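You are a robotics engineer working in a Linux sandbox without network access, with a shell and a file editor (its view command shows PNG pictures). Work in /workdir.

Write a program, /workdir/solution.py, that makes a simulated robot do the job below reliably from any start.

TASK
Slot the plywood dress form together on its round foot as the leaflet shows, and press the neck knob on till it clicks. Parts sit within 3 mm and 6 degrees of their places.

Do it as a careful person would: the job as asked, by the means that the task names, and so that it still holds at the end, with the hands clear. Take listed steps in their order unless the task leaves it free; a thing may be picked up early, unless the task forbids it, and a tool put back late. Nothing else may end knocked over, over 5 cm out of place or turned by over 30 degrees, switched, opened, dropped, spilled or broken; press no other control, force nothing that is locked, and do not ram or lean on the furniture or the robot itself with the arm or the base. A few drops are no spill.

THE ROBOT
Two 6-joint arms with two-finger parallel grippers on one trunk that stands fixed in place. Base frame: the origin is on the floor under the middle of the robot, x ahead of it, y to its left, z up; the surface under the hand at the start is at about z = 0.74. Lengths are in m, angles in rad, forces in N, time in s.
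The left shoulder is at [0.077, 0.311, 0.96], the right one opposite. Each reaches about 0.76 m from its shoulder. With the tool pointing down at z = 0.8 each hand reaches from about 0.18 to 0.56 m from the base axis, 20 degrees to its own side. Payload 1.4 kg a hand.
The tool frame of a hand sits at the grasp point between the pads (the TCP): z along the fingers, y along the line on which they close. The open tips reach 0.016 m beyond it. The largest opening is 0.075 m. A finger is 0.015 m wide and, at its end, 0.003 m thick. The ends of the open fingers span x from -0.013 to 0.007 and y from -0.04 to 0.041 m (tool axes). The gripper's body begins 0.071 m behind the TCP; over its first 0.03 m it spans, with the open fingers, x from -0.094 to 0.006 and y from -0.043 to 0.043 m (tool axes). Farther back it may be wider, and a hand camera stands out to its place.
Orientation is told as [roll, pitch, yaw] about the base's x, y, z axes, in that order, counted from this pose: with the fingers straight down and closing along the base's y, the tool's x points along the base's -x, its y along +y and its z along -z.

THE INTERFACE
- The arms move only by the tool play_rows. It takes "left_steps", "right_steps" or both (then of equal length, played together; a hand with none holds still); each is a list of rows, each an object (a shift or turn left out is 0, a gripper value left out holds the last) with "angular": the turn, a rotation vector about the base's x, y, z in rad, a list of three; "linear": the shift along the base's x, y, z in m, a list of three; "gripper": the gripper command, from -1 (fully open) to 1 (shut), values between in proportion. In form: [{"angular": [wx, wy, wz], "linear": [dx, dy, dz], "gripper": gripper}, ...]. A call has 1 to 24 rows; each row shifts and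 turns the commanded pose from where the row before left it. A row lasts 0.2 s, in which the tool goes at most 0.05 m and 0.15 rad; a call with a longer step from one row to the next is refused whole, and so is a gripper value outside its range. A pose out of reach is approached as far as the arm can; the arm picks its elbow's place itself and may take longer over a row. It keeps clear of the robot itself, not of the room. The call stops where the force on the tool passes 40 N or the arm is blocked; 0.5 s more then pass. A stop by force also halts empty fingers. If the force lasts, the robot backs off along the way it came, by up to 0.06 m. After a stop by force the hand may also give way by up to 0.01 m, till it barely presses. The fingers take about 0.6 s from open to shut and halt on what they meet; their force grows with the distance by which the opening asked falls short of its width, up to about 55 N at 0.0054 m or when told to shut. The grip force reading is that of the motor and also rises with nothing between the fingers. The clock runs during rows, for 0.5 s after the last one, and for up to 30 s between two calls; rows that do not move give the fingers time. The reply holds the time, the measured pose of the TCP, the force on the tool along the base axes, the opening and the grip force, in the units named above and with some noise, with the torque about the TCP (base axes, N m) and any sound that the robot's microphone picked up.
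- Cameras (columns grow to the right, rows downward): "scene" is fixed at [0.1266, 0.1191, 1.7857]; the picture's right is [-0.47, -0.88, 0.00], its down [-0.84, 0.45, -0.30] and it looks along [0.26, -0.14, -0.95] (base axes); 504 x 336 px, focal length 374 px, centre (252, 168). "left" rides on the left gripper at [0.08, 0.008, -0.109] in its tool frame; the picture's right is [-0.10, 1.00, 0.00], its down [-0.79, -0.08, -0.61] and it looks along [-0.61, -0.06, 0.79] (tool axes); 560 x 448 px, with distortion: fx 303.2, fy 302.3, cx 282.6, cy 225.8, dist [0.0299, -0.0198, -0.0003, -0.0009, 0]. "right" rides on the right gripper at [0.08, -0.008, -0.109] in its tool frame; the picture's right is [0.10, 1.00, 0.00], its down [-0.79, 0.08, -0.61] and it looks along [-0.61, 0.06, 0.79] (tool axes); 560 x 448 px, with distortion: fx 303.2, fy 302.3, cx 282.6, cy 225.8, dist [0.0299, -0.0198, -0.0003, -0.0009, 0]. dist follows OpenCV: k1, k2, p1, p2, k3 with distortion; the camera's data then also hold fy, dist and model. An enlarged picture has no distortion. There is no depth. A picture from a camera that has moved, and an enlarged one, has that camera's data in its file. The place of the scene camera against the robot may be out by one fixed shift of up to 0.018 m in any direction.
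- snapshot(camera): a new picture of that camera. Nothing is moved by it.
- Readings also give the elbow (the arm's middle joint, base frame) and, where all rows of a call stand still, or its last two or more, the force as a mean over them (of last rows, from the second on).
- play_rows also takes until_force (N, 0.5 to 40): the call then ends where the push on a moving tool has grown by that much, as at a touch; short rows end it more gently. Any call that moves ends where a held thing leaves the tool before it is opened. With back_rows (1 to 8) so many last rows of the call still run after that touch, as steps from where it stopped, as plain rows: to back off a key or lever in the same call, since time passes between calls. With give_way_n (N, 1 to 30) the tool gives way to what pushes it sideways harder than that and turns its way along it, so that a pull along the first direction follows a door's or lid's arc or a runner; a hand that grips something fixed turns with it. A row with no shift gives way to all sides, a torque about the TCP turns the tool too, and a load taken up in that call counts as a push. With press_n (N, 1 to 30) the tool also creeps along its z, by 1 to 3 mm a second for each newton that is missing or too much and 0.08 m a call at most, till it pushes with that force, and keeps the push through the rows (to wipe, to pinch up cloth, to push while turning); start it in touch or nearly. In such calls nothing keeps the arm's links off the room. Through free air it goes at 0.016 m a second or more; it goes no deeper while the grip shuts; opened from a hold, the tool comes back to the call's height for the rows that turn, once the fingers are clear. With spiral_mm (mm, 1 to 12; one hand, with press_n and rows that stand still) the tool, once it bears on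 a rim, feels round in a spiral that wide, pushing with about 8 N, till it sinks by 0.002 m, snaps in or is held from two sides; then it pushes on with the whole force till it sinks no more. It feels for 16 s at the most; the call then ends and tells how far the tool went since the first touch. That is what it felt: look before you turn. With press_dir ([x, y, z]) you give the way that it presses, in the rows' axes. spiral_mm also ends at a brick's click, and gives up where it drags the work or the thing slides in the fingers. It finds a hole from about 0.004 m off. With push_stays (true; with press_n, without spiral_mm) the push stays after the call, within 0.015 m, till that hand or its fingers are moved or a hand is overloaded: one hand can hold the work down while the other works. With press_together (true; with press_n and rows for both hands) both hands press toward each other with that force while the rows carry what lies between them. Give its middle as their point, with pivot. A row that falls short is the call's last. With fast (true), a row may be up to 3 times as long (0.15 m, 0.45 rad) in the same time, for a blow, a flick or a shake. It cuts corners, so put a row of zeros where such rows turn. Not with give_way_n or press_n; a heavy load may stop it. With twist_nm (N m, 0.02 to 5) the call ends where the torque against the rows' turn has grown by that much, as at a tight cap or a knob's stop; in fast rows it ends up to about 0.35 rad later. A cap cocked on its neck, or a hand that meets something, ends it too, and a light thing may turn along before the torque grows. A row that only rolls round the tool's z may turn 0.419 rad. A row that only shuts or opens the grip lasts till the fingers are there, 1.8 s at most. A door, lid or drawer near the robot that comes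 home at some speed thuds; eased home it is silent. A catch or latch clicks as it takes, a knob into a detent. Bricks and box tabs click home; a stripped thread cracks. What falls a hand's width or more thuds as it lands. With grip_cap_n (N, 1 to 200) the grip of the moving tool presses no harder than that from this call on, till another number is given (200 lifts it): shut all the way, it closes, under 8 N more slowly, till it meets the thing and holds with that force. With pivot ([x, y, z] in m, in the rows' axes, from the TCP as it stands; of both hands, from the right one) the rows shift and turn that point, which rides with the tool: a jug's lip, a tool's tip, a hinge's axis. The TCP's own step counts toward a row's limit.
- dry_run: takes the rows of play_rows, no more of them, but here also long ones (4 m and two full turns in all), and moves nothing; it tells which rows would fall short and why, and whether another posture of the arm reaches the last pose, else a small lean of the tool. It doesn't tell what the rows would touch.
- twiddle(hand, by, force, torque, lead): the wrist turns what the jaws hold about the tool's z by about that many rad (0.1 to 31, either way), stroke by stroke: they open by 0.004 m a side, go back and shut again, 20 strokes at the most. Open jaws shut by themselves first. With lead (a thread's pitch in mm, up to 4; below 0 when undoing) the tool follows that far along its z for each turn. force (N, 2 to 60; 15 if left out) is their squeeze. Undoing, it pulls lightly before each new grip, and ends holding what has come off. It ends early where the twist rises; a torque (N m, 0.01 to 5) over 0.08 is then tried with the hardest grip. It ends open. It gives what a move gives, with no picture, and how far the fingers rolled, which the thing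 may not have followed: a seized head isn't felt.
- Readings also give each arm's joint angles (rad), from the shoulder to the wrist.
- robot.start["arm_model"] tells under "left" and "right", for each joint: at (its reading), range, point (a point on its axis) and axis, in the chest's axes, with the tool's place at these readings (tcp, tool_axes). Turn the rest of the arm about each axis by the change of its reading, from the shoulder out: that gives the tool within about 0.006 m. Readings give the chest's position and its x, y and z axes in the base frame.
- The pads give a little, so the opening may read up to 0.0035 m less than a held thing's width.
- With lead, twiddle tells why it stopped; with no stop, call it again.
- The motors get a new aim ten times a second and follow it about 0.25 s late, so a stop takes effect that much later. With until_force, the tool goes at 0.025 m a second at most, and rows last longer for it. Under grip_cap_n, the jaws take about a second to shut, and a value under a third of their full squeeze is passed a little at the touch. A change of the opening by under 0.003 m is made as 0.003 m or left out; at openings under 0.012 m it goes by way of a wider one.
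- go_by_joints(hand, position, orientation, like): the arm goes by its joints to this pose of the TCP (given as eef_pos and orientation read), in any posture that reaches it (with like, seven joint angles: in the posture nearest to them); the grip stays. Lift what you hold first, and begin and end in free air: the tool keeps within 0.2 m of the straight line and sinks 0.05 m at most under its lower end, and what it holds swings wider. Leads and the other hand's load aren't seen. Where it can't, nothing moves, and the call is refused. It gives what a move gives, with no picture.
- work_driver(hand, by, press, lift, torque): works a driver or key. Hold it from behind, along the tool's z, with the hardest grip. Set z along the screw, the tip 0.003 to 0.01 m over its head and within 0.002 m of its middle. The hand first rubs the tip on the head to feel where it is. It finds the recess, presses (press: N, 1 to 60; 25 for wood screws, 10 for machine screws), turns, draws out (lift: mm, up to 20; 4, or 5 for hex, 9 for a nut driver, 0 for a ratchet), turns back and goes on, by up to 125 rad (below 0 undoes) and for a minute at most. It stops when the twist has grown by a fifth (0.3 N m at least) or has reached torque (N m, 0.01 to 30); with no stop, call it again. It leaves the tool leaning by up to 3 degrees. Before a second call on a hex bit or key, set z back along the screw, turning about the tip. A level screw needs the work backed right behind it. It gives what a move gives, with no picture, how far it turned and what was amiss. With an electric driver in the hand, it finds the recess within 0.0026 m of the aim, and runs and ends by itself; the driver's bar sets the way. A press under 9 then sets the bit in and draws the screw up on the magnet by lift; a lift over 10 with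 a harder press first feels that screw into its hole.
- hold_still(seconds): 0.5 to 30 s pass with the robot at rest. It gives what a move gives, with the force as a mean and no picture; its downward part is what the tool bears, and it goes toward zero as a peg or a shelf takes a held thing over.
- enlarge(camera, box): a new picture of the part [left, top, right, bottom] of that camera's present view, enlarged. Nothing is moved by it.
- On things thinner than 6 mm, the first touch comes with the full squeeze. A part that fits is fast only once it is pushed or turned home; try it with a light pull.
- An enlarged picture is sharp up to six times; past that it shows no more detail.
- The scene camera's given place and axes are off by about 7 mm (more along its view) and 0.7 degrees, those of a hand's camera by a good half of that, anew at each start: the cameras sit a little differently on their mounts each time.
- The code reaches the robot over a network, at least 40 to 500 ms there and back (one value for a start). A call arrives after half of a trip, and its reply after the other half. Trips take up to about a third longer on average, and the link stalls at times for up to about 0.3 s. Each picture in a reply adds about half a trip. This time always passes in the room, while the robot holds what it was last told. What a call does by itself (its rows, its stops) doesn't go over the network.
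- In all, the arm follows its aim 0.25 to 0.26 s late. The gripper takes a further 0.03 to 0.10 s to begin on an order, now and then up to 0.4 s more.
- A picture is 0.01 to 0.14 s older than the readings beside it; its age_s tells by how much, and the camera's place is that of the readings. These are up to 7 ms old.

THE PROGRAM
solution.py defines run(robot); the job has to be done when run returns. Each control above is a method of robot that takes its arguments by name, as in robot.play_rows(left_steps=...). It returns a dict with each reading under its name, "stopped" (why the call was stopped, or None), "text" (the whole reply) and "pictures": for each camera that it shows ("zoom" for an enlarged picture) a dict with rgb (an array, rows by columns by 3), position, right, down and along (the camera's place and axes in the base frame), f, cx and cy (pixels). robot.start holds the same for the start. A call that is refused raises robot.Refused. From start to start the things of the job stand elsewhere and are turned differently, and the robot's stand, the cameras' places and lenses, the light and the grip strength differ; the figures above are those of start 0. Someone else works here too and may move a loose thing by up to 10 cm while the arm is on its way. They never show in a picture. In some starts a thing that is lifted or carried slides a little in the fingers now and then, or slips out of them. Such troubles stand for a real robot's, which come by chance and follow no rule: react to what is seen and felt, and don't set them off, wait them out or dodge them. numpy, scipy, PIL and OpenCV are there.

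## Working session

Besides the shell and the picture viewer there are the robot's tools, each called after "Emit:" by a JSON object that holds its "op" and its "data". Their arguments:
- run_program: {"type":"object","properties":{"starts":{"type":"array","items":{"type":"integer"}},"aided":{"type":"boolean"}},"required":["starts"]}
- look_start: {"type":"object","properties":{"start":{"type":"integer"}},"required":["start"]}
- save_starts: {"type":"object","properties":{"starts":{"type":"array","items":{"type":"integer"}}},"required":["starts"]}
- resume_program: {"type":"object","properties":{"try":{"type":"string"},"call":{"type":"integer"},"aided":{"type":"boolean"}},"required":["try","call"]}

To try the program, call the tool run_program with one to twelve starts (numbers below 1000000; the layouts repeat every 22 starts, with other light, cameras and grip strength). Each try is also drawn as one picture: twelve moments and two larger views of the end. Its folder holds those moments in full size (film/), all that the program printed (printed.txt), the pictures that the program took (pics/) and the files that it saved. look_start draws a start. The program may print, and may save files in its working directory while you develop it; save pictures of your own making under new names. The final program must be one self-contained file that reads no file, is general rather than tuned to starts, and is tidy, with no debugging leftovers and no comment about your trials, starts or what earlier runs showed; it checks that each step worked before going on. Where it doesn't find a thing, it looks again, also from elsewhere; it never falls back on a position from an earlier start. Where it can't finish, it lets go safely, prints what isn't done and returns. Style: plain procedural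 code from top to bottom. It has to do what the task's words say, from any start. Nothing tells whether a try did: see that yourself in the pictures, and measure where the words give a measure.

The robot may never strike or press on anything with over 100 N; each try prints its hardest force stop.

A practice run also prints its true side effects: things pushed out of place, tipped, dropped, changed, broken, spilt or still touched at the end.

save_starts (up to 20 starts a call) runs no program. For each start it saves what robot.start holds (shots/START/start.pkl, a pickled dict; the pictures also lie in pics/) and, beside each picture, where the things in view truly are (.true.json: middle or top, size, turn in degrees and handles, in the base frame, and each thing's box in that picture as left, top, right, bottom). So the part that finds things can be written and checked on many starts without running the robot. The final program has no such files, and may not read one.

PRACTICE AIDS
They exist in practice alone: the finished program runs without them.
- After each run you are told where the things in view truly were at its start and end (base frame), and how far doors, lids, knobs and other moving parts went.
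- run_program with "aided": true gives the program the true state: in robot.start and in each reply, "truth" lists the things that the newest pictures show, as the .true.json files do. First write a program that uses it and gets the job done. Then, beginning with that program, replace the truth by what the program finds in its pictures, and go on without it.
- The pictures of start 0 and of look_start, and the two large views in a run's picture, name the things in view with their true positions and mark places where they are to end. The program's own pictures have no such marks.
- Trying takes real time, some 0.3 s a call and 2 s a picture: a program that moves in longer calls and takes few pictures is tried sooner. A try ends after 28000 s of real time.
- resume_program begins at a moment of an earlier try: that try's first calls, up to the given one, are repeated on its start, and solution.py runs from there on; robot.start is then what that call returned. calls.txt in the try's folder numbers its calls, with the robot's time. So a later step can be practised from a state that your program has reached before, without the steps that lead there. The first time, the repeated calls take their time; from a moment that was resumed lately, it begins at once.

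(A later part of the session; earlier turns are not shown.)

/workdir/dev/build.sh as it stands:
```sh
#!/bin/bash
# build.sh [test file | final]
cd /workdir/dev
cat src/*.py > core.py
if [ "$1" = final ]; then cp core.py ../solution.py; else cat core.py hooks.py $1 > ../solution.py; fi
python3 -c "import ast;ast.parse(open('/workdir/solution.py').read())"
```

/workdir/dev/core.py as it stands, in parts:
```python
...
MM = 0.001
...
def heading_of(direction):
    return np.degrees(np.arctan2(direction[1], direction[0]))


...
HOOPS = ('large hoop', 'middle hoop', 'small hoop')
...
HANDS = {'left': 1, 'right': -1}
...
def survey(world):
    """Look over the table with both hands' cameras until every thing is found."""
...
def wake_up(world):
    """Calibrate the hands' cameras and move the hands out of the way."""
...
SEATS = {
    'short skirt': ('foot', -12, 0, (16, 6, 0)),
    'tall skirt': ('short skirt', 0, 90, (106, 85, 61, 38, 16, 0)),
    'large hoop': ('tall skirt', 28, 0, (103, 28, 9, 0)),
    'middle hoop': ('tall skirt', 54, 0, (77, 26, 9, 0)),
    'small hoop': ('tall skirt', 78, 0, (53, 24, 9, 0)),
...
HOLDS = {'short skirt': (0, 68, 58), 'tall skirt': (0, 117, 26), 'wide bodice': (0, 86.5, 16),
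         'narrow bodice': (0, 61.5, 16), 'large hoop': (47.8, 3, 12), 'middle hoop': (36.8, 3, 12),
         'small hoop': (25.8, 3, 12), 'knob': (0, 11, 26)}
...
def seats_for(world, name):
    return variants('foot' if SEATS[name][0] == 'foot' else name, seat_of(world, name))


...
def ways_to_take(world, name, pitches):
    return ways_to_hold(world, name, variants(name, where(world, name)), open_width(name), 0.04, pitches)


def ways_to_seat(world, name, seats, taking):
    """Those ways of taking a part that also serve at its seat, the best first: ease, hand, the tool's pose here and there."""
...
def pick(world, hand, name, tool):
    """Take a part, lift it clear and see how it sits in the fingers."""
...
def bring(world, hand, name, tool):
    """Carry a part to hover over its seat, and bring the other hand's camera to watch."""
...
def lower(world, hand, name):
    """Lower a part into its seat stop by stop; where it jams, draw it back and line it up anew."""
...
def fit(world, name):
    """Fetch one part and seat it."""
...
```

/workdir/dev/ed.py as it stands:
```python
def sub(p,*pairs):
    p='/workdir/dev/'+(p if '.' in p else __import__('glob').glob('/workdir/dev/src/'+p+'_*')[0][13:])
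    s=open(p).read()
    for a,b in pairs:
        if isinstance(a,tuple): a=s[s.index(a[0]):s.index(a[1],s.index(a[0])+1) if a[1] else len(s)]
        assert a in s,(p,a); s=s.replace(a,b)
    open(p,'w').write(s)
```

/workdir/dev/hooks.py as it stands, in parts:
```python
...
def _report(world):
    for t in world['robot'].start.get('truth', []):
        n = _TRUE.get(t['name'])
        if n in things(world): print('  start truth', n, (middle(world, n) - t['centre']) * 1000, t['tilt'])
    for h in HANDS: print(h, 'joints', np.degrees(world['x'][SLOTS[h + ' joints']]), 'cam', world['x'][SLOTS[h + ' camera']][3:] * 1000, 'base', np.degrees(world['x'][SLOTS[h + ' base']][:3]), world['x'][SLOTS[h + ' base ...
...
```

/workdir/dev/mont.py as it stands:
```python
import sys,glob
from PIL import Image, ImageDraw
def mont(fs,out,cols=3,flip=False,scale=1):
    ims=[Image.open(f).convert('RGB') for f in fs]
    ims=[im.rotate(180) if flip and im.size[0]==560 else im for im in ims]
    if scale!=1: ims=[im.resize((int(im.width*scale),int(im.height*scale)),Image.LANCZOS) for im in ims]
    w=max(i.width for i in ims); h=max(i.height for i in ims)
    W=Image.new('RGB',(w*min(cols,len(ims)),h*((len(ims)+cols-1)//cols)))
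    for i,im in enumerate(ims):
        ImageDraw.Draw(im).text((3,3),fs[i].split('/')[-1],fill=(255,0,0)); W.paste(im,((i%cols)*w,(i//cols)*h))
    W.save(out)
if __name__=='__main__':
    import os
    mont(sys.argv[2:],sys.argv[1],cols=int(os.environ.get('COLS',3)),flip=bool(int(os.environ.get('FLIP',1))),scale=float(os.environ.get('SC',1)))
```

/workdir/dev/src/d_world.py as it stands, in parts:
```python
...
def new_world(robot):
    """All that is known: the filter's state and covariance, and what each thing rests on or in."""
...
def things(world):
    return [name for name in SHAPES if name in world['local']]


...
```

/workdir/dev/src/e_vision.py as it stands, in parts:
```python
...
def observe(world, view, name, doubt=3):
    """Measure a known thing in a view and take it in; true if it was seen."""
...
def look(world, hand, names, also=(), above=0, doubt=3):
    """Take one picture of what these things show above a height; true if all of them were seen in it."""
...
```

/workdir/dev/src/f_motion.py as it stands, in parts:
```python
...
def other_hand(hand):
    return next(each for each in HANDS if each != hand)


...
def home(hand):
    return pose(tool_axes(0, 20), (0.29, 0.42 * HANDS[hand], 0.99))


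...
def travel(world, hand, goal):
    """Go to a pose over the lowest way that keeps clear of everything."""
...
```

```bash
cd /workdir/dev; cat src/h_*.py src/i_*.py src/j_*.py; cat hooks.py t6.py
```

```text
# ---------------------------------------------------------------- seats and grips

# In the leaflet's order: what each part sits on, how high and turned how far, and the heights above
# that seat at which it is lined up anew because another pair of edges is about to meet.
SEATS = {
    'short skirt': ('foot', -12, 0, (16, 6, 0)),
    'tall skirt': ('short skirt', 0, 90, (106, 85, 61, 38, 16, 0)),
    'large hoop': ('tall skirt', 28, 0, (103, 28, 9, 0)),
    'middle hoop': ('tall skirt', 54, 0, (77, 26, 9, 0)),
    'small hoop': ('tall skirt', 78, 0, (53, 24, 9, 0)),
    'wide bodice': ('tall skirt', 102, 90, (28, 16, 0)),
    'narrow bodice': ('wide bodice', 24, 90, (68, 44, 28, 0)),
    'knob': ('wide bodice', 76, 0, (16, 8)),
}
# The point between the pads as its distance from the part's axis and its height, and the width there.
HOLDS = {'short skirt': (0, 68, 58), 'tall skirt': (0, 117, 26), 'wide bodice': (0, 86.5, 16),
         'narrow bodice': (0, 61.5, 16), 'large hoop': (47.8, 3, 12), 'middle hoop': (36.8, 3, 12),
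         'small hoop': (25.8, 3, 12), 'knob': (0, 11, 26)}
HOVER = 0.010


def symmetry(name):
    """The least turn about its own axis that leaves a part as good as it was."""
    return 180 if name in PANELS else 90 if name == 'foot' else 0.01


def variants(name, T):
    step = max(symmetry(name), 10)
    return [T @ pose(turn(Z, angle)) for angle in np.arange(0, 360, step)]


def nearest_variant(name, T, near):
    """The pose T turned about its axis, as far as the part's symmetry allows, toward another."""
    R = T[:3, :3].T @ near[:3, :3]
    angle = np.degrees(np.arctan2(R[1, 0] - R[0, 1], R[0, 0] + R[1, 1]))
    return T @ pose(turn(Z, angle - wrapped(angle, symmetry(name))))


def seat_of(world, name):
    base, height, angle, _ = SEATS[name]
    below = where(world, base) if base == 'foot' or base in world['seated'] else seat_of(world, base)
    seat = below @ pose(turn(Z, angle), Z * height * MM)
    return nearest_variant('foot', seat, where(world, name)) if base == 'foot' and name in things(world) else seat


def seats_for(world, name):
    return variants('foot' if SEATS[name][0] == 'foot' else name, seat_of(world, name))


def open_width(name):
    return min(WIDEST, (HOLDS[name][2] + 22) * MM)


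def grips(name, pitches):
    """Poses of the tool in a part's frame, by pitch and side; the fingers always close across the part's axis."""
    radius, height, _ = HOLDS[name]
    return {(pitch, side): pose(tool_axes(90, pitch), np.array([side, 0, height]) * MM - tool_axes(90, pitch) @ PAD)
            for pitch in pitches for side in {radius, -radius}}


def off_the_floor(around, balls, T):
    """The tool's pose raised just enough for the fingertips to clear what a low part lies on."""
    gap = clearance(around, balls[balls[:, 2] > 0], T) if T[2, 3] < TABLE + 0.03 else 1
    return shifted(T, Z * np.clip(0.8 * MM - gap, 0, 7 * MM))


def ease(world, hand, around, balls, T, lift):
    """From 0 to 1, how well a hand can be at this pose and on the way straight up from it."""
    margin = min(joints_for(world, hand, shifted(T, Z * height))[1] for height in (0, lift))
    if margin < 0.004:
        return 0
    gap = min(clearance(around, balls, shifted(T, Z * height)) for height in (0.005, 0.015, 0.03, lift))
    reach, room = np.tanh(margin / 0.02), np.tanh(max(gap, 0) / 0.004)
    return 0.8 * min(reach, room) + 0.2 * reach * room


def ways_to_hold(world, name, poses, opening, lift, pitches, hands=HANDS):
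    """For each hand and grip, the easiest way of holding the part at one of these poses: its ease and the tool's pose."""
    ways, balls = {}, gripper_balls(opening)
    on_blocks = name in HOOPS and TABLE + 0.012 < poses[0][2, 3] < TABLE + 0.022
    blocks = wrapped(heading_of(where(world, 'hoop board')[:3, 0]), 90) if 'hoop board' in things(world) else 0
    for hand in hands:
        around = surroundings(world, hand, [name])
        for key, G in grips(name, pitches).items():
            tools = [T @ G for T in poses if (T @ G)[2, 2] < 0.3 and abs((T @ G)[2, 1]) < 0.3]
            tools = [T for T in tools if not on_blocks or abs(wrapped(heading_of(T[:3, 1]) - 90 - blocks, 180)) < 12]
            tools = [off_the_floor(around, balls, T) for T in tools if arm_joints(hand, T)[1] > -0.01]
            marks = [ease(world, hand, around, balls, T, lift) for T in tools]
            if max(marks, default=0) > 0.1:
                ways[hand, key] = max(marks), tools[np.argmax(marks)]
    return ways


def ways_to_take(world, name, pitches):
    return ways_to_hold(world, name, variants(name, where(world, name)), open_width(name), 0.04, pitches)


def ways_to_seat(world, name, seats, taking):
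    """Those ways of taking a part that also serve at its seat, the best first: ease, hand, the tool's pose here and there."""
    lift, plans = SEATS[name][3][0] * MM + HOVER, []
    for hand in HANDS:
        pitches = {key[0] for each, key in taking if each == hand}
        seating = ways_to_hold(world, name, seats, (HOLDS[name][2] + 2) * MM, lift, pitches, [hand])
        for way in set(seating) & set(taking):
            marks = taking[way][0], seating[way][0]
            plans.append((0.9 * min(marks) + 0.1 * max(marks) - abs(way[1][0] - 42) / 100, hand, taking[way][1], seating[way][1]))
    return sorted(plans, key=lambda plan: -plan[0])


# ---------------------------------------------------------------- handling

def tool_for(world, hand, name, T):
    """The tool's pose that brings the part it holds to this pose."""
    return T @ inverse(relative(world, hand, name)[0])


def take(world, hand, name, tool):
    """Come down on a part under the hand's own camera and shut the fingers on it."""
    G = inverse(where(world, name)) @ tool
    set_fingers(world, hand, open_width(name))
    travel(world, hand, shifted(tool, Z * 0.04))
    for height in (0.02, 0):
        for _ in range(3):
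            if not look(world, hand, [name], things(world) if height else ()):
                raise Setback(f'the {name} is not where it was')
            goal = shifted(nearest_variant(name, where(world, name), tool @ inverse(G)) @ G, Z * height)
            if np.linalg.norm((goal - where(world, hand))[:2, 3]) < 0.004:
                break
            settle(world, hand, shifted(goal, Z * 0.02), 1.5)
        nudge(world, hand, goal, 0.007)
    if name not in HOOPS and look(world, hand, [name]):
        goal = nearest_variant(name, where(world, name), tool @ inverse(G)) @ G
    settle(world, hand, goal, 1)
    width = set_fingers(world, hand, 0)
    if not -5 < width / MM - HOLDS[name][2] < 3:
        raise Setback(f'the fingers did not close on the {name} as they should')


def pick(world, hand, name, tool):
    """Take a part, lift it clear and see how it sits in the fingers."""
    take(world, hand, name, tool)
    attach(world, name, hand)
    world['P'] += 1.5 ** 2 * unrest(world, name)
    nudge(world, hand, shifted(where(world, hand), Z * 0.04), 0.006)
    world['racked'].discard(name)
    look(world, hand, [name])


def watch(world, hand, name):
    """Look at a part and the form beneath it with the other hand's camera and with the holder's."""
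    base, form = SEATS[name][0], ['foot', *world['seated']]
    above = min(where(world, name)[2, 3], seat_of(world, name)[2, 3] + SEATS[name][3][0] * MM) - 0.06
    seen = look(world, other_hand(hand), [name, base], form, above)
    return look(world, hand, [name, base], form, above) or seen


def misfit(world, name):
    """A part's seat, its height above it and its distance from the seat's axis in mm, and the angle between them."""
    T = where(world, name)
    seat = nearest_variant(name, seat_of(world, name), T)
    offset = (inverse(seat) @ T)[:3, 3] / MM
    return seat, offset[2], np.hypot(*offset[:2]), apart(seat, T)[1]


def bring(world, hand, name, tool):
    """Carry a part to hover over its seat, and bring the other hand's camera to watch."""
    seat = nearest_variant(name, seat_of(world, name), tool @ relative(world, hand, name)[0])
    top = SEATS[name][3][0] * MM + HOVER
    travel(world, hand, tool_for(world, hand, name, shifted(seat, Z * top)))
    heading = heading_of(tool[:3, 1]) - 90
    face_spot(world, other_hand(hand), seat[:3, 3] + Z * (top / 2 + 0.02), 0.27, 25,
              [heading + 60 * HANDS[hand], heading + 120 * HANDS[hand]], top)


def lower(world, hand, name):
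    """Lower a part into its seat stop by stop; where it jams, draw it back and line it up anew."""
    stops, level, goes, jams, rows = SEATS[name][3], 0, 0, 0, []
    while jams < 6:
        if not watch(world, hand, name):
            raise Setback(f'the {name} cannot be seen over the form')
        seat, height, aside, angle = misfit(world, name)
        print('LOWER', name, level, stops[level], f'h {height:.1f} aside {aside:.2f} angle {angle:.2f}')
        if level and height > stops[level] + 3:
            play(world, hand, [{key: np.negative(value).tolist() for key, value in row.items()} for row in rows])
            level, goes, jams = level - 1, 0, jams + 1
            continue
        if level == len(stops) - 1:
            return
        goes += 1
        if (level or goes > 1) and aside < 0.8 and angle < 0.8 or goes > (1 if level else 4):
            level, goes = level + 1, 0
            goal = tool_for(world, hand, name, seat @ pose(place=Z * (stops[level] or -1) * MM))
            rows = nudge(world, hand, goal, 0.005, until_force=20)
        else:
            goal = tool_for(world, hand, name, seat @ pose(place=Z * stops[level] * MM))
            settle(world, hand, goal, 1 if level else 0.6, relative(world, hand, name)[0][:3, 3])
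    raise Setback(f'the {name} would not go into its seat')


def let_go(world, hand, name, parent, lift):
    attach(world, name, parent)
    set_fingers(world, hand, (HOLDS[name][2] + (5 if name in HOOPS else 14)) * MM)
    world['P'] += unrest(world, name)
    nudge(world, hand, shifted(where(world, hand), Z * lift), 0.008)


def turn_form(world):
    """Turn the foot by its top panel, as little as will do, so that all further panels can be brought to it."""
    todo = [name for name in PANELS if name not in world['seated']]
    handle = [name for name in world['seated'] if name in PANELS][-1]
    taking = {name: ways_to_take(world, name, range(20, 71, 10)) for name in todo}
    centre, options = where(world, 'foot')[:3, 3], []
    holding = ways_to_take(world, handle, range(30, 61, 10))
    for angle in sorted(range(-48, 49, 4), key=abs):
        move = pose(place=centre) @ pose(turn(Z, angle)) @ pose(place=-centre)
        worst = min(max([0] + [plan[0] for plan in ways_to_seat(world, name, [move @ T for T in seats_for(world, name)], taking[name])])
                    for name in todo)
        ways = [(min(mark, 50 * joints_for(world, hand, shifted(move @ T, Z * 0.04))[1]), hand, T) for (hand, _), (mark, T) in holding.items()]
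        mark, hand, tool = max(ways, key=lambda way: way[0], default=(0, None, None))
        options.append((min(worst, 3 * mark if angle else 1) - abs(angle) / 300, angle, hand, tool))
        if options[-1][0] > 0.7:
            break
    print('TURN', [(round(o[0], 2), o[1]) for o in options])
    _, angle, hand, tool = max(options, key=lambda option: option[0])
    if angle:
        take(world, hand, handle, tool)
        start, centre, foot = where(world, hand), where(world, 'foot')[:3, 3], where(world, 'foot')
        moves = [pose(place=centre) @ pose(turn(Z, part)) @ pose(place=-centre) for part in np.linspace(0, angle, abs(angle) // 2 + 1)]
        poses = [aim_for(world, hand, move @ start) for move in moves]
        play(world, hand, [row for A, B in zip(poses, poses[1:]) for row in rows_between(A, B, 0.01)])
        world['local']['foot'] = moves[-1] @ foot
        loosen(world, 'foot', (0, 0, 2, 2, 2, 0))
        let_go(world, hand, handle, SEATS[handle][0], 0.04)
        look(world, hand, [handle, 'foot'], world['seated'])
        travel(world, hand, home(hand))


# ---------------------------------------------------------------- the job

def fit(world, name):
    """Fetch one part and seat it."""
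    for hand in HANDS:
        travel(world, hand, home(hand))
    if name in PANELS and world['seated']:
        turn_form(world)
    plans = ways_to_seat(world, name, seats_for(world, name), ways_to_take(world, name, range(20, 101, 5)))
    if not plans:
        raise Setback(f'there is no grip that brings the {name} to its seat')
    mark, hand, here, there = plans[0]
    print('PLAN', name, hand, round(mark, 2), 'pitch', np.degrees(np.arccos(-there[2, 2])), 'headings', heading_of(here[:3, 1]) - 90, heading_of(there[:3, 1]) - 90)
    pick(world, hand, name, here)
    bring(world, hand, name, there)
    lower(world, hand, name)
    let_go(world, hand, name, SEATS[name][0], SEATS[name][3][0] * MM if name in HOOPS else 0.04)
    world['seated'].append(name)
    watch(world, hand, name)
    print('SEATED', name, misfit(world, name)[1:])


def run(robot):
    world = new_world(robot)
    wake_up(world)
    survey(world)
    for name in SEATS:
        fit(world, name)


# ================= dev hooks =================
import pickle as _pk, time as _time, copy as _copy, os as _os, traceback as _tb
np.set_printoptions(precision=2, suppress=True, linewidth=200)
_S = dict(n=0, view=None, im=None, t0=_time.time(), truth=None, calls=0)
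_TRUE = {'weighted round foot': 'foot', 'short skirt panel': 'short skirt', 'tall skirt panel': 'tall skirt', 'wide bodice panel': 'wide bodice', 'narrow bodice panel': 'narrow bodice', 'large hoop': 'large hoop', 'middle hoop': 'middle hoop', 'small hoop': 'small hoop', 'neck knob': 'knob'}
def _state(world):
    return _copy.deepcopy({k: ({a: b for a, b in v.items() if a not in ('pictures', 'truth', 'arm_model')} if k == 'reply' else v) for k, v in world.items() if k != 'robot'})
def _flush():
    if _S['im'] is not None:
        im = _S['im'][::-1, ::-1] if _S['view']['camera'] != 'scene' else _S['im']
        im = np.ascontiguousarray(im[:, :, ::-1]); cv2.putText(im, str(_S['n']), (3, 22), 0, 0.8, (0, 0, 255), 2)
        cv2.imwrite(f"v{_S['n']:03d}.jpg", im, [cv2.IMWRITE_JPEG_QUALITY, 90])
_make_view, _take_view, _measure, _observe, _find_in, _play = make_view, take_view, measure, observe, find_in, play
def make_view(picture, camera, white):
    _S['pic'] = picture
    return _make_view(picture, camera, white)
def take_view(world, source, points):
    view = _take_view(world, source, points); _flush()
    _S['n'] += 1; _S['calls'] += 1; _S['view'] = view; _S['im'] = view['rgb'].copy()
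    _pk.dump((dict(_state(world), truth=_S['truth']), _S['pic'], source), open(f"w{_S['n']:03d}.pkl", 'wb'))
    print(f"-- view {_S['n']} {source} f={view['f']:.0f} call {_S['calls']} t={_time.time() - _S['t0']:.0f}")
    return view
def measure(view, name, T, covariance, racked, others):
    m = _measure(view, name, T, covariance, racked, others); _S['m'] = m; _S.setdefault('ms', []).append((round(float(m['support']), 2), round(float(m['colour']), 2), round(float(m['share']), 2)))
    return m
def _draw(world, view, name, T, colour):
    if _S['im'] is None: return
    E = visible(view, name, T, name in world['racked'], screens(world, view['camera'], name))[0]
    for u, v in project(view, apply(T, E[:, :3])): cv2.circle(_S['im'], (int(u * 16), int(v * 16)), 6, colour, -1, cv2.LINE_AA, 4)
def observe(world, view, name, doubt=3):
    T0 = relative(world, view['camera'], name)[0]; ok = _observe(world, view, name, doubt); m = _S['m']
    if 'pose' in m:
        e = to_twist(inverse(T0) @ m['pose']); _draw(world, view, name, m['pose'], (0, 0, 255) if ok else (255, 0, 0))
        print(f"   {'saw ' if ok else 'MISS'} {name} d{doubt} sup {m['support']:.2f} col {m['colour']:.2f} share {m['share']:.2f} off", np.degrees(e[:3]), e[3:] * 1000)
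    return ok
def find_in(world, view, name, tumbled):
    _S['ms'] = []; t = _time.time(); ok = _find_in(world, view, name, tumbled)
    if ok: _draw(world, view, name, relative(world, view['camera'], name)[0], (0, 255, 0))
    if ok or _S['ms']: print(f"   {'FOUND' if ok else 'no'} {name}", _S['ms'], f'{_time.time() - t:.1f}s', *([middle(world, name) * 1000, round(np.degrees(np.arccos(where(world, name)[2, 2])))] if ok else []))
    return ok
def play(world, hand, rows, **options):
    r = _play(world, hand, rows, **options); _S['calls'] += (len(rows) + 23) // 24
    s = sum(np.array(x.get('linear', [0, 0, 0.])) for x in rows) * 1000
    print(f"   play {hand} {len(rows)} rows", s, rows[-1].get('gripper', ''), 'at', np.array(r[hand + '_eef_pos']) * 1000, 'F', r[hand + '_contact_force'], 'open', r[hand + '_opening'], r['stopped'] or '', [l for l in r['text'].split('\n') if not l.startswith(('left', 'right', 'chest', 'time_s'))] or '', [k for k in r if not k.startswith(('left', 'right', 'chest', 'time_s', 'stopped', 'text', 'pictures', 'truth'))] or '')
    return r
def _report(world):
    for t in world['robot'].start.get('truth', []):
        n = _TRUE.get(t['name'])
        if n in things(world): print('  start truth', n, (middle(world, n) - t['centre']) * 1000, t['tilt'])
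    for h in HANDS: print(h, 'joints', np.degrees(world['x'][SLOTS[h + ' joints']]), 'cam', world['x'][SLOTS[h + ' camera']][3:] * 1000, 'base', np.degrees(world['x'][SLOTS[h + ' base']][:3]), world['x'][SLOTS[h + ' base']][3:] * 1000)
_new_world, _run = new_world, run
class _Proxy:
    def __init__(self, robot): self._r = robot
    def __getattr__(self, k):
        f = getattr(self._r, k)
        if k not in ('enlarge', 'snapshot'): return f
        def g(**kw):
            r = f(**kw); _S['truth'] = {_TRUE.get(t['name']): t for t in r.get('truth', [])}; return r
        return g
_watch = watch
def watch(world, hand, name):
    ok = _watch(world, hand, name); t = _S['truth']; base = SEATS[name][0]
    if t and name in t and base in t:
        d = np.array(t[name]['centre']) - t[base]['centre']; R = where(world, name)[:3, :3]
        print('   TRUE-ERR (part axes)', (middle(world, name) - middle(world, base) - d) @ R * 1000, 'true rel', d @ R * 1000, 'tilts', t[name]['tilt'], t[base]['tilt'])
    return ok
def new_world(robot):
    _S['world'] = _new_world(_Proxy(robot)); return _S['world']
def run(robot):
    try: (_test if '_test' in globals() else _run)(robot)
    except Exception: print(_tb.format_exc())
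    finally: _flush(); _pk.dump(_state(_S['world']), open('wend.pkl', 'wb')); print('views', _S['n'], 'calls', _S['calls'], 'real', round(_time.time() - _S['t0']), 'sim', _S['world']['reply']['time_s'])
def _test(robot):
    world = new_world(robot); wake_up(world); survey(world); _report(world)
    for name in list(SEATS)[:7]: fit(world, name)
```

```bash
cd /workdir; cat dev/t7.py; ls runs; ls runs/014_start0 | head -20; grep -E "^(LOWER|PLAN|TURN|SEATED)|TRUE-ERR" runs/014_start0/printed.txt | cut -c1-170; nproc
```

```text
def _test(robot):
    world = new_world(robot); wake_up(world)
    print(list(robot.snapshot(camera='right')), list(robot.enlarge(camera='right', box=[100, 100, 300, 260])))
    L = []
    for hd, p, at in ((-105, 75, (0.47, 0.033, 0.97)), (-70, 50, (0.47, 0.033, 0.97))):
        travel(world, 'left', pose(tool_axes(hd, p), at))
        def rec(tag, r): L.append((tag, read_pose(r, 'left'), r['left_contact_force'], r['time_s']))
        def z(d, n): return [{'linear': [0, 0, d / n * MM]}] * n
        for tag, rows in (('a', z(8, 1) + z(-8, 3)), ('b', z(12, 2) + [{}] + z(-12, 6)), ('c', z(12, 3) + z(-8, 3) + z(-4, 6)), ('d', z(10, 3) + z(-10, 10))):
            for i in range(6):
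                rec(tag, robot.play_rows(left_steps=rows))
                rec('.', robot.hold_still(seconds=0.5)); rec('..', robot.hold_still(seconds=1))
        play(world, 'left', [{}])
    _pk.dump(L, open('L.pkl', 'wb'))
002_start0
003_start1
003_start10
003_start13
003_start19
003_start3
004_start0
005_start0
006_start0
007_start0
007_start5
007_start8
008_start0
008_start1
009_start0
010_start0
011_start0
012_start0
013_start0
014_start0
calls.txt
film
film.png
pics
printed.txt
solution.py
v001.jpg
v002.jpg
v003.jpg
v004.jpg
v005.jpg
v006.jpg
v007.jpg
v008.jpg
v009.jpg
v010.jpg
v011.jpg
v012.jpg
v013.jpg
v014.jpg
PLAN short skirt left 0.98 pitch 39.99529338960938 headings -6.6526161187377255 -26.339553257235707
   TRUE-ERR (part axes) [-0.18 -1.13 -0.11] true rel [ 1.3  -2.19 81.98] tilts 0 0
LOWER short skirt 0 16 h 31.9 aside 3.32 angle 0.42
   TRUE-ERR (part axes) [-0.62 -0.79  0.64] true rel [ 0.45  1.45 64.  ] tilts 0 0
LOWER short skirt 0 16 h 14.6 aside 0.65 angle 0.11
   TRUE-ERR (part axes) [-0.22 -0.05  0.08] true rel [-0.02  0.1  57.  ] tilts 0 0
LOWER short skirt 1 6 h 7.1 aside 0.24 angle 0.10
   TRUE-ERR (part axes) [-0.37 -0.46  0.11] true rel [-0.01  0.22 50.  ] tilts 0 0
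LOWER short skirt 2 0 h 0.1 aside 0.45 angle 0.24
   TRUE-ERR (part axes) [-0.32 -0.23 -0.  ] true rel [-0.06  0.05 50.  ] tilts 0 0
SEATED short skirt (np.float64(-0.0004029805188432434), np.float64(0.42385659156431904), np.float64(0.11923771298315981))
TURN [(0.0, 0), (-0.01, -4), (-0.01, 4), (-0.03, -8), (-0.03, 8), (-0.04, -12), (np.float64(0.48), 12), (-0.05, -16), (np.float64(0.69), 16), (-0.07, -20), (np.float64(0.
PLAN tall skirt left 0.88 pitch 49.999083292077145 headings -5.730743623556975 -96.65943376562494
   TRUE-ERR (part axes) [0.92 0.98 0.35] true rel [ -2.42  -2.72 128.98] tilts 0 0
LOWER tall skirt 0 106 h 117.3 aside 2.04 angle 0.25
   TRUE-ERR (part axes) [0.48 0.12 0.37] true rel [  1.22  -1.04 121.  ] tilts 0 0
LOWER tall skirt 0 106 h 109.4 aside 1.65 angle 0.35
   TRUE-ERR (part axes) [0.56 0.03 0.52] true rel [ -0.33   0.19 119.  ] tilts 0 0
LOWER tall skirt 0 106 h 107.5 aside 0.21 angle 0.12
   TRUE-ERR (part axes) [0.67 0.38 0.24] true rel [-0.41  0.32 95.  ] tilts 0 0
LOWER tall skirt 1 85 h 83.2 aside 0.66 angle 0.21
   TRUE-ERR (part axes) [0.19 0.14 0.2 ] true rel [ 0.14  0.18 75.  ] tilts 0 0
LOWER tall skirt 2 61 h 63.2 aside 0.39 angle 0.32
   TRUE-ERR (part axes) [0.27 0.84 0.41] true rel [ 0.23 -1.06 50.  ] tilts 0 0
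LOWER tall skirt 3 38 h 38.4 aside 0.61 angle 0.30
   TRUE-ERR (part axes) [ 0.45 -0.17  0.09] true rel [-0.12 -0.05 27.  ] tilts 0 0
LOWER tall skirt 4 16 h 15.1 aside 0.35 angle 0.37
   TRUE-ERR (part axes) [-0.21 -0.99 -0.53] true rel [-0.06 -0.04 14.  ] tilts 0 0
LOWER tall skirt 5 0 h 1.5 aside 1.29 angle 0.38
   TRUE-ERR (part axes) [-0.45  0.02  0.6 ] true rel [ 0.09 -1.02 12.  ] tilts 0 0
SEATED tall skirt (np.float64(0.5996878087747293), np.float64(1.207735973065293), np.float64(0.21412030394494982))
PLAN large hoop right 0.87 pitch 39.796949440843576 headings -3.7964894710395356 43.32520495961302
   TRUE-ERR (part axes) [-0.01  0.13 -0.46] true rel [-1.91 -1.1  79.99] tilts 0 0
LOWER large hoop 0 103 h 112.5 aside 2.16 angle 0.17
   TRUE-ERR (part axes) [ 0.13 -0.75 -0.12] true rel [-0.21  1.38 70.  ] tilts 0 0
LOWER large hoop 0 103 h 102.9 aside 0.69 angle 0.15
   TRUE-ERR (part axes) [-0.31  0.1  -0.06] true rel [ 0.78  0.63 -5.  ] tilts 0 0
LOWER large hoop 1 28 h 27.9 aside 0.87 angle 0.13
   TRUE-ERR (part axes) [ 0.23 -0.65 -0.13] true rel [ 0.15  1.41 -5.  ] tilts 0 0
LOWER large hoop 1 28 h 27.9 aside 0.84 angle 0.12
   TRUE-ERR (part axes) [-0.27 -0.19  0.07] true rel [  0.23   1.4  -26.  ] tilts 0 0
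LOWER large hoop 2 9 h 7.1 aside 1.22 angle 0.08
   TRUE-ERR (part axes) [-0.5   0.19  0.21] true rel [  0.6   -0.75 -24.  ] tilts 0 0
LOWER large hoop 2 9 h 9.2 aside 0.59 angle 0.10
   TRUE-ERR (part axes) [-0.22 -0.51 -0.36] true rel [ -0.01  -0.06 -33.  ] tilts 0 0
LOWER large hoop 3 0 h -0.4 aside 0.52 angle 0.15
   TRUE-ERR (part axes) [-0.58  0.49  0.02] true rel [  0.6   -0.78 -33.  ] tilts 0 0
SEATED large hoop (np.float64(0.01862340866309875), np.float64(0.24789672451916614), np.float64(0.20584661282539726))
PLAN middle hoop right 0.71 pitch 49.86616695445591 headings 6.092844161137009 53.30616938158997
   TRUE-ERR (part axes) [0.11 0.28 0.09] true rel [-0.81  0.72 80.  ] tilts 0 0
LOWER middle hoop 0 77 h 87.1 aside 1.10 angle 0.09
   TRUE-ERR (part axes) [ 0.22  0.69 -0.03] true rel [-0.11 -0.31 70.  ] tilts 0 0
LOWER middle hoop 0 77 h 77.0 aside 0.60 angle 0.18
   TRUE-ERR (part axes) [-0.05  0.85 -0.38] true rel [-0.03 -0.08 18.  ] tilts 0 0
LOWER middle hoop 1 26 h 24.6 aside 0.82 angle 0.15
   TRUE-ERR (part axes) [-0.1   0.9  -0.44] true rel [-0.03 -0.09 18.  ] tilts 0 0
LOWER middle hoop 1 26 h 24.6 aside 0.87 angle 0.16
   TRUE-ERR (part axes) [-0.35  0.19 -0.21] true rel [0.79 0.6  3.  ] tilts 0 0
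LOWER middle hoop 2 9 h 9.8 aside 0.91 angle 0.18
   TRUE-ERR (part axes) [-0.28  0.31  0.59] true rel [0.79 0.6  2.  ] tilts 0 0
LOWER middle hoop 2 9 h 9.6 aside 1.05 angle 0.17
   TRUE-ERR (part axes) [ 0.1  -0.03  0.07] true rel [ 0.77  0.6  -7.  ] tilts 0 0
LOWER middle hoop 3 0 h 0.1 aside 1.11 angle 0.45
   TRUE-ERR (part axes) [0.16 0.46 0.06] true rel [ 0.6  -0.79 -7.  ] tilts 0 0
SEATED middle hoop (np.float64(0.05659976315319781), np.float64(0.8537314664878072), np.float64(0.3118977117113936))
PLAN small hoop right 0.18 pitch 49.92125096174939 headings 6.072121708451476 42.587101306760815
   TRUE-ERR (part axes) [-0.69  0.41 -0.06] true rel [ 4.08 -2.2  85.97] tilts 0 0
LOWER small hoop 0 53 h 68.9 aside 3.35 angle 0.33
   TRUE-ERR (part axes) [-0.16 -0.02  0.42] true rel [ 0.63  0.47 71.  ] tilts 0 0
LOWER small hoop 0 53 h 54.4 aside 0.70 angle 0.13
   TRUE-ERR (part axes) [-0.02  0.63 -0.36] true rel [-0.1  -0.17 40.  ] tilts 0 0
LOWER small hoop 1 24 h 22.6 aside 0.56 angle 0.16
   TRUE-ERR (part axes) [0.33 0.2  0.32] true rel [-0.04 -0.11 25.  ] tilts 0 0
LOWER small hoop 2 9 h 8.3 aside 0.32 angle 0.14
   TRUE-ERR (part axes) [0.12 0.15 0.08] true rel [ 0.88 -0.67 19.99] tilts 0 1
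LOWER small hoop 3 0 h 3.1 aside 0.87 angle 0.95
   TRUE-ERR (part axes) [0.56 0.3  0.3 ] true rel [-0.78 -0.79 18.99] tilts 1 1
LOWER small hoop 2 9 h 2.3 aside 0.62 angle 0.65
   TRUE-ERR (part axes) [-0.24 -0.05 -0.34] true rel [ 0.82 -0.73 19.99] tilts 0 0
LOWER small hoop 3 0 h 2.7 aside 0.92 angle 0.38
   TRUE-ERR (part axes) [ 0.28 -0.53  0.11] true rel [ 0.03  0.   17.  ] tilts 0 0
SEATED small hoop (np.float64(0.1137745660216849), np.float64(0.6092644305315497), np.float64(0.40531702624773874))
TURN [(np.float64(0.78), 0)]
PLAN wide bodice left 0.98 pitch 39.950171789652984 headings -5.20907270623141 -7.752638377103821
   TRUE-ERR (part axes) [-0.43  0.06  0.  ] true rel [  2.5    0.37 122.01] tilts 1 0
LOWER wide bodice 0 28 h 39.0 aside 2.04 angle 0.42
   TRUE-ERR (part axes) [-0.74 -0.2  -0.06] true rel [  0.55   0.07 111.  ] tilts 0 0
LOWER wide bodice 0 28 h 27.9 aside 0.28 angle 0.10
   TRUE-ERR (part axes) [-0.38  0.14 -0.11] true rel [  0.44   0.04 100.  ] tilts 0 0
LOWER wide bodice 1 16 h 16.9 aside 0.29 angle 0.13
   TRUE-ERR (part axes) [0.58 0.19 0.03] true rel [-0.58 -1.46 82.99] tilts 1 0
2
```

View /workdir/start0/pics/000_scene.png

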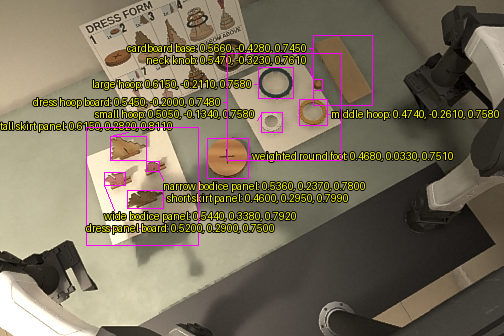

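```bash
cd /workdir/dev; cat > /tmp/e.py <<'EOF'
import sys; sys.path.insert(0,'/workdir/dev')
from ed import sub
sub('e',
("    return dict(pose=seen, noise=noise, share=share, skin=len(skin), colour=colour, support=support / (0.87 if name in HOOPS else 1))",
 "    return dict(pose=seen, noise=noise, share=share, edges=len(edges), skin=len(skin), colour=colour,\n                support=support / (0.87 if name in HOOPS else 1))"),
("""    if match['support'] < 0.62 or match['colour'] < 0.2 or match['share'] < 0.2:
        return False
""","""    if match['support'] < 0.62 or match['share'] < 0.25 and match['edges'] < 45:
        return False
    plain = match['share'] > 0.4 and match['support'] > 0.7 and match['colour'] > 0.2
"""),
("[:5 if match['share'] > 0.4 and match['support'] > 0.7 else 2]","[:5 if plain else 2]"),
("true if all of them were seen in it.","returns those seen in it."),
(("    seen = [observe(world, view, name, doubt) or","\n\n"),
"""    seen = {name for name in names if observe(world, view, name, doubt) or observe(world, view, name, 3 * doubt)}
    return seen | {name for name in also if name in things(world) and name not in names and observe(world, view, name)}"""))
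sub('h',("'small hoop': (25.8, 3, 12)","'small hoop': (0, 3, 64)"),
("'knob': ('wide bodice', 76, 0, (16, 8))","'knob': ('wide bodice', 76, 0, (16, 9))"))
sub('i',
("            if not look(world, hand, [name], things(world) if height else ()):","            if name not in look(world, hand, [name], things(world) if height else ()):"),
("""    seen = look(world, other_hand(hand), [name, base], form, above)
    return look(world, hand, [name, base], form, above) or seen
""","""    sights = [look(world, each, [name, base], form, above) for each in (other_hand(hand), hand)]
    return any(name in seen and len(seen) > 1 for seen in sights)
"""),
("(HOLDS[name][2] + (5 if name in HOOPS else 14)) * MM","(HOLDS[name][2] + (5 if HOLDS[name][0] else 14)) * MM"))
EOF
python3 /tmp/e.py; tail -12 src/e_vision.py
cat > t6.py <<'EOF'
def _test(robot):
    world = new_world(robot); wake_up(world); survey(world); _report(world)
    for name in list(SEATS)[:7]: fit(world, name)
    name = 'knob'
    for hand in HANDS: travel(world, hand, home(hand))
    mark, hand, here, there = ways_to_seat(world, name, seats_for(world, name), ways_to_take(world, name, range(20, 101, 5)))[0]
    print('PLAN', name, hand, round(mark, 2), 'pitch', np.degrees(np.arccos(-there[2, 2])), 'headings', heading_of(here[:3, 1]) - 90, heading_of(there[:3, 1]) - 90)
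    pick(world, hand, name, here); bring(world, hand, name, there); lower(world, hand, name)
EOF
./build.sh t6.py
```

```text
def look(world, hand, names, also=(), above=0, doubt=3):
    """Take one picture of what these things show above a height; returns those seen in it."""
    points = np.concatenate([apply(where(world, name), thinned(SHAPES[name]['edges'], 40)[:, :3]) for name in names])
    points[:, 2] = np.maximum(points[:, 2], above)
    D = relative(world, hand + ' camera', names[0])[1]
    border = 0.003 * doubt + 2.5 * np.sqrt(np.trace((D @ world['P'] @ D.T)[3:, 3:]) / 3)
    view = take_view(world, hand, np.concatenate([points + border * axis for axis in (X, Y, Z, -X, -Y, -Z)]))
    seen = {name for name in names if observe(world, view, name, doubt) or observe(world, view, name, 3 * doubt)}
    return seen | {name for name in also if name in things(world) and name not in names and observe(world, view, name)}
```

Emit:
{"op": "run_program", "data": {"starts": [0], "aided": true}}

```text
start 0: the program ran to its end; ended at 793 s after 384 calls; force stops 0; side effects: df knob is still touched; picture: runs/015_start0/film.png
truly, at the start (base frame, m): weighted round foot middle [0.468, 0.033, 0.751], turned 66.0 degrees; short skirt panel middle [0.46, 0.295, 0.799], turned -95.0 degrees; tall skirt panel middle [0.615, 0.282, 0.811], turned -95.0 degrees; wide bodice panel middle [0.544, 0.338, 0.792], turned -95.0 degrees; narrow bodice panel middle [0.536, 0.237, 0.78], turned -95.0 degrees; large hoop middle [0.615, -0.211, 0.758], turned -91.0 degrees; middle hoop middle [0.474, -0.261, 0.758], turned -91.0 degrees; small hoop middle [0.505, -0.134, 0.758], turned -91.0 degrees; neck knob middle [0.547, -0.323, 0.761], turned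 -170.0 degrees; cardboard base middle [0.566, -0.428, 0.745], turned 91.0 degrees; dress panel board middle [0.52, 0.29, 0.75], turned -95.0 degrees; dress hoop board middle [0.545, -0.2, 0.748], turned -91.0 degrees
truly, at the end (base frame, m): weighted round foot middle [0.469, 0.032, 0.751], turned 84.0 degrees; short skirt panel middle [0.469, 0.032, 0.801], turned -96.0 degrees; tall skirt panel middle [0.469, 0.032, 0.813], turned 174.0 degrees; wide bodice panel middle [0.47, 0.032, 0.896], turned -96.0 degrees; narrow bodice panel middle [0.473, 0.032, 0.908], turned 174.0 degrees; large hoop middle [0.469, 0.032, 0.78], turned 13.0 degrees; middle hoop middle [0.47, 0.033, 0.806], turned -47.0 degrees; small hoop middle [0.47, 0.032, 0.83], turned -54.0 degrees; neck knob middle [0.47, 0.032, 0.951], turned -105.0 degrees; dress hoop board middle [0.545, -0.2, 0.748], turned -91.0 degrees; dress panel board middle [0.52, 0.29, 0.75], turned -95.0 degrees; dress form leaflet middle [0.81, 0.019, 0.873], turned -91.0 degrees
t f=595 call 376 t=456
   saw  knob d3 sup 0.92 col 0.61 share 0.78 off [-0.02 -0.33  0.5 ] [ 0.8  -0.36 -0.24]
   saw  wide bodice d3 sup 0.92 col 0.99 share 0.46 off [-0.19 -0.08  0.08] [-0.32 -0.17  0.04]
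   saw  narrow bodice d3 sup 0.96 col 0.82 share 0.47 off [-0.04 -0.03 -0.02] [-0.15 -0.23  0.12]
   TRUE-ERR (part axes) [0.25 0.07 0.39] true rel [-0.27  0.87 61.  ] tilts 0 0
LOWER knob 0 16 h 15.9 aside 0.90 angle 0.07
   play right 6 rows [ 0.75 -0.49  0.07]  at [463.5  37.2 972.8] F [-0.3, 1.1, 0.0] open 0.0243   
   play right 6 rows [ 0.16 -1.1  -1.34]  at [464.2  35.7 973.9] F [1.1, 1.8, 1.5] open 0.0243   
   play right 6 rows [-0.42  0.32 -1.95]  at [463.8  35.6 970.8] F [0.5, 1.0, 0.4] open 0.0243   
-- view 155 left f=1014 call 380 t=460
   saw  knob d3 sup 0.80 col 0.90 share 0.47 off [-0.94  1.16 -1.7 ] [-1.02 -0.22 -0.59]
   saw  wide bodice d3 sup 0.99 col 1.00 share 0.37 off [ 0.13 -0.34 -0.16] [-1.04 -0.26 -1.17]
   saw  narrow bodice d3 sup 0.89 col 0.99 share 0.63 off [-0.25 -0.08  0.35] [ 0.11 -0.22 -0.06]
-- view 156 right f=599 call 381 t=462
   saw  knob d3 sup 0.94 col 0.59 share 0.77 off [ 0.28 -0.31  0.55] [ 0.72 -0.21 -0.24]
   saw  wide bodice d3 sup 0.94 col 0.98 share 0.52 off [-0.03 -0.1  -0.05] [-0.58  0.04 -0.03]
   saw  narrow bodice d3 sup 0.96 col 0.75 share 0.47 off [ 0.1  -0.04 -0.1 ] [-0.11 -0.14  0.1 ]
   TRUE-ERR (part axes) [-0.01 -0.46  0.77] true rel [ 0.04  0.77 60.  ] tilts 1 0
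LOWER knob 0 16 h 15.3 aside 0.39 angle 0.23
   play right 2 rows [ 0.42  0.06 -6.35]  at [463.8  35.9 965.8] F [-0.4, -0.1, 0.7] open 0.0243   
-- view 157 left f=1042 call 383 t=464
   saw  knob d3 sup 0.77 col 0.88 share 0.51 off [-0.98  1.42 -0.81] [-0.94 -1.27 -0.39]
   saw  wide bodice d3 sup 0.99 col 1.00 share 0.35 off [ 0.07 -0.24 -0.09] [-0.59 -0.14 -0.77]
   MISS tall skirt d3 sup 0.97 col 0.90 share 0.07 off [ 0.01 -0.33  0.44] [0.26 0.27 0.47]
   saw  narrow bodice d3 sup 0.88 col 0.99 share 0.58 off [-0.26 -0.07  0.35] [ 0.06 -0.16 -0.02]
-- view 158 right f=600 call 384 t=465
   saw  knob d3 sup 0.95 col 0.61 share 0.76 off [-0.28  0.27 -0.33] [ 0.2  -0.29 -0.16]
   saw  wide bodice d3 sup 0.90 col 0.98 share 0.48 off [-0.14 -0.    0.01] [-0.12  0.2   0.31]
   saw  narrow bodice d3 sup 0.96 col 0.79 share 0.43 off [ 0.1  -0.11 -0.01] [-0.31 -0.27  0.28]
   TRUE-ERR (part axes) [-0.23  0.08  0.87] true rel [-0.05 -0.07 55.  ] tilts 0 0
LOWER knob 1 9 h 10.4 aside 0.07 angle 0.29
views 158 calls 384 real 465 sim 790.9
```

```bash
cd /workdir; grep -E "^(LOWER|PLAN|TURN|SEATED)|TRUE-ERR" runs/015_start0/printed.txt | cut -c1-150 | awk '/PLAN small/{p=1} p'; cd runs/015_start0; FLIP=0 COLS=3 SC=0.9 python3 ../../dev/mont.py /tmp/m.png v139.jpg v141.jpg v142.jpg v148.jpg v157.jpg v158.jpg
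```

```text
PLAN small hoop right 0.95 pitch 40.093187317667635 headings -3.9352208286663455 32.518569283255744
   TRUE-ERR (part axes) [-0.8   0.06  0.16] true rel [ 3.57 -1.39 85.97] tilts 0 0
LOWER small hoop 0 53 h 69.2 aside 2.67 angle 0.34
   TRUE-ERR (part axes) [-0.55 -0.39 -0.23] true rel [-0.16  1.42 71.  ] tilts 0 0
LOWER small hoop 0 53 h 53.8 aside 1.05 angle 0.18
   TRUE-ERR (part axes) [0.43 0.03 0.05] true rel [-0.7  -1.2  69.99] tilts 0 0
LOWER small hoop 0 53 h 53.0 aside 0.89 angle 0.27
   TRUE-ERR (part axes) [-0.04  0.3  -0.22] true rel [-0.08 -0.03 70.  ] tilts 0 0
LOWER small hoop 0 53 h 52.8 aside 0.15 angle 0.13
   TRUE-ERR (part axes) [ 0.27 -0.23  0.17] true rel [-0.62  0.67 42.  ] tilts 0 0
LOWER small hoop 1 24 h 25.2 aside 0.59 angle 0.16
   TRUE-ERR (part axes) [-0.12  0.44 -0.08] true rel [ 0.06 -0.   25.  ] tilts 0 0
LOWER small hoop 2 9 h 7.9 aside 0.42 angle 0.13
   TRUE-ERR (part axes) [-0.02  0.97 -0.  ] true rel [ 0.73 -0.68 17.  ] tilts 0 0
LOWER small hoop 3 0 h 0.0 aside 0.74 angle 0.11
   TRUE-ERR (part axes) [-0.03 -0.54  0.02] true rel [ 0.69  0.73 17.  ] tilts 0 0
SEATED small hoop (np.float64(0.021538132152443268), np.float64(0.6770698602639247), np.float64(0.07918843448871797))
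TURN [(np.float64(0.79), 0)]
PLAN wide bodice left 0.98 pitch 40.080466729499 headings -5.291770351765123 -7.1223824974282905
   TRUE-ERR (part axes) [-1.12  1.07  0.2 ] true rel [  2.95  -1.26 123.01] tilts 0 0
LOWER wide bodice 0 28 h 40.2 aside 2.02 angle 0.34
   TRUE-ERR (part axes) [-1.58  0.93  0.61] true rel [  2.36  -1.19 110.99] tilts 0 0
LOWER wide bodice 0 28 h 28.6 aside 0.57 angle 0.28
   TRUE-ERR (part axes) [ 0.38 -0.56 -0.08] true rel [ -0.8   -0.46 100.  ] tilts 0 0
LOWER wide bodice 1 16 h 16.9 aside 0.88 angle 0.50
   TRUE-ERR (part axes) [ 0.31 -0.4  -0.13] true rel [ -0.84  -0.43 100.  ] tilts 0 0
LOWER wide bodice 1 16 h 16.9 aside 0.69 angle 0.54
   TRUE-ERR (part axes) [-0.5   0.62  0.5 ] true rel [ 0.9  -0.67 84.  ] tilts 0 0
LOWER wide bodice 2 0 h 1.5 aside 0.49 angle 0.47
   TRUE-ERR (part axes) [-0.81  0.1   0.15] true rel [ 1.18 -0.18 83.  ] tilts 0 0
SEATED wide bodice (np.float64(0.15190947214438477), np.float64(0.24026656604063806), np.float64(0.2551671984518702))
TURN [(np.float64(0.76), 0)]
PLAN narrow bodice left 0.79 pitch 54.86894024951255 headings -5.933234200656571 -96.73077735013042
   TRUE-ERR (part axes) [0.25 0.17 0.04] true rel [ 3.06  1.78 91.02] tilts 1 0
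LOWER narrow bodice 0 68 h 79.1 aside 1.94 angle 1.22
   TRUE-ERR (part axes) [-0.19  0.23  0.57] true rel [ 3.44 -0.36 79.99] tilts 0 0
LOWER narrow bodice 0 68 h 68.6 aside 0.40 angle 0.35
   TRUE-ERR (part axes) [-0.94 -0.93 -0.2 ] true rel [ 4.31  0.75 55.97] tilts 0 0
LOWER narrow bodice 1 44 h 43.8 aside 0.26 angle 0.19
   TRUE-ERR (part axes) [ 0.21 -0.16 -0.42] true rel [ 3.29 -0.74 41.98] tilts 0 1
LOWER narrow bodice 2 28 h 29.6 aside 0.79 angle 0.72
   TRUE-ERR (part axes) [ 0.35 -0.38 -0.07] true rel [ 3.13  0.46 12.96] tilts 0 0
LOWER narrow bodice 3 0 h 0.9 aside 0.15 angle 0.41
   TRUE-ERR (part axes) [ 0.46 -0.22  0.04] true rel [ 3.04  0.39 11.98] tilts 0 0
SEATED narrow bodice (np.float64(0.022735949174901293), np.float64(0.1505107329901073), np.float64(0.14349036489708233))
PLAN knob right 0.88 pitch 40.30110125860278 headings -31.759356831753323 33.205185996882975
   TRUE-ERR (part axes) [-0.06 -0.46  0.3 ] true rel [ 0.45  1.47 72.  ] tilts 0 0
LOWER knob 0 16 h 26.8 aside 1.02 angle 0.34
   TRUE-ERR (part axes) [0.25 0.07 0.39] true rel [-0.27  0.87 61.  ] tilts 0 0
LOWER knob 0 16 h 15.9 aside 0.90 angle 0.07
   TRUE-ERR (part axes) [-0.01 -0.46  0.77] true rel [ 0.04  0.77 60.  ] tilts 1 0
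LOWER knob 0 16 h 15.3 aside 0.39 angle 0.23
   TRUE-ERR (part axes) [-0.23  0.08  0.87] true rel [-0.05 -0.07 55.  ] tilts 0 0
LOWER knob 1 9 h 10.4 aside 0.07 angle 0.29
```

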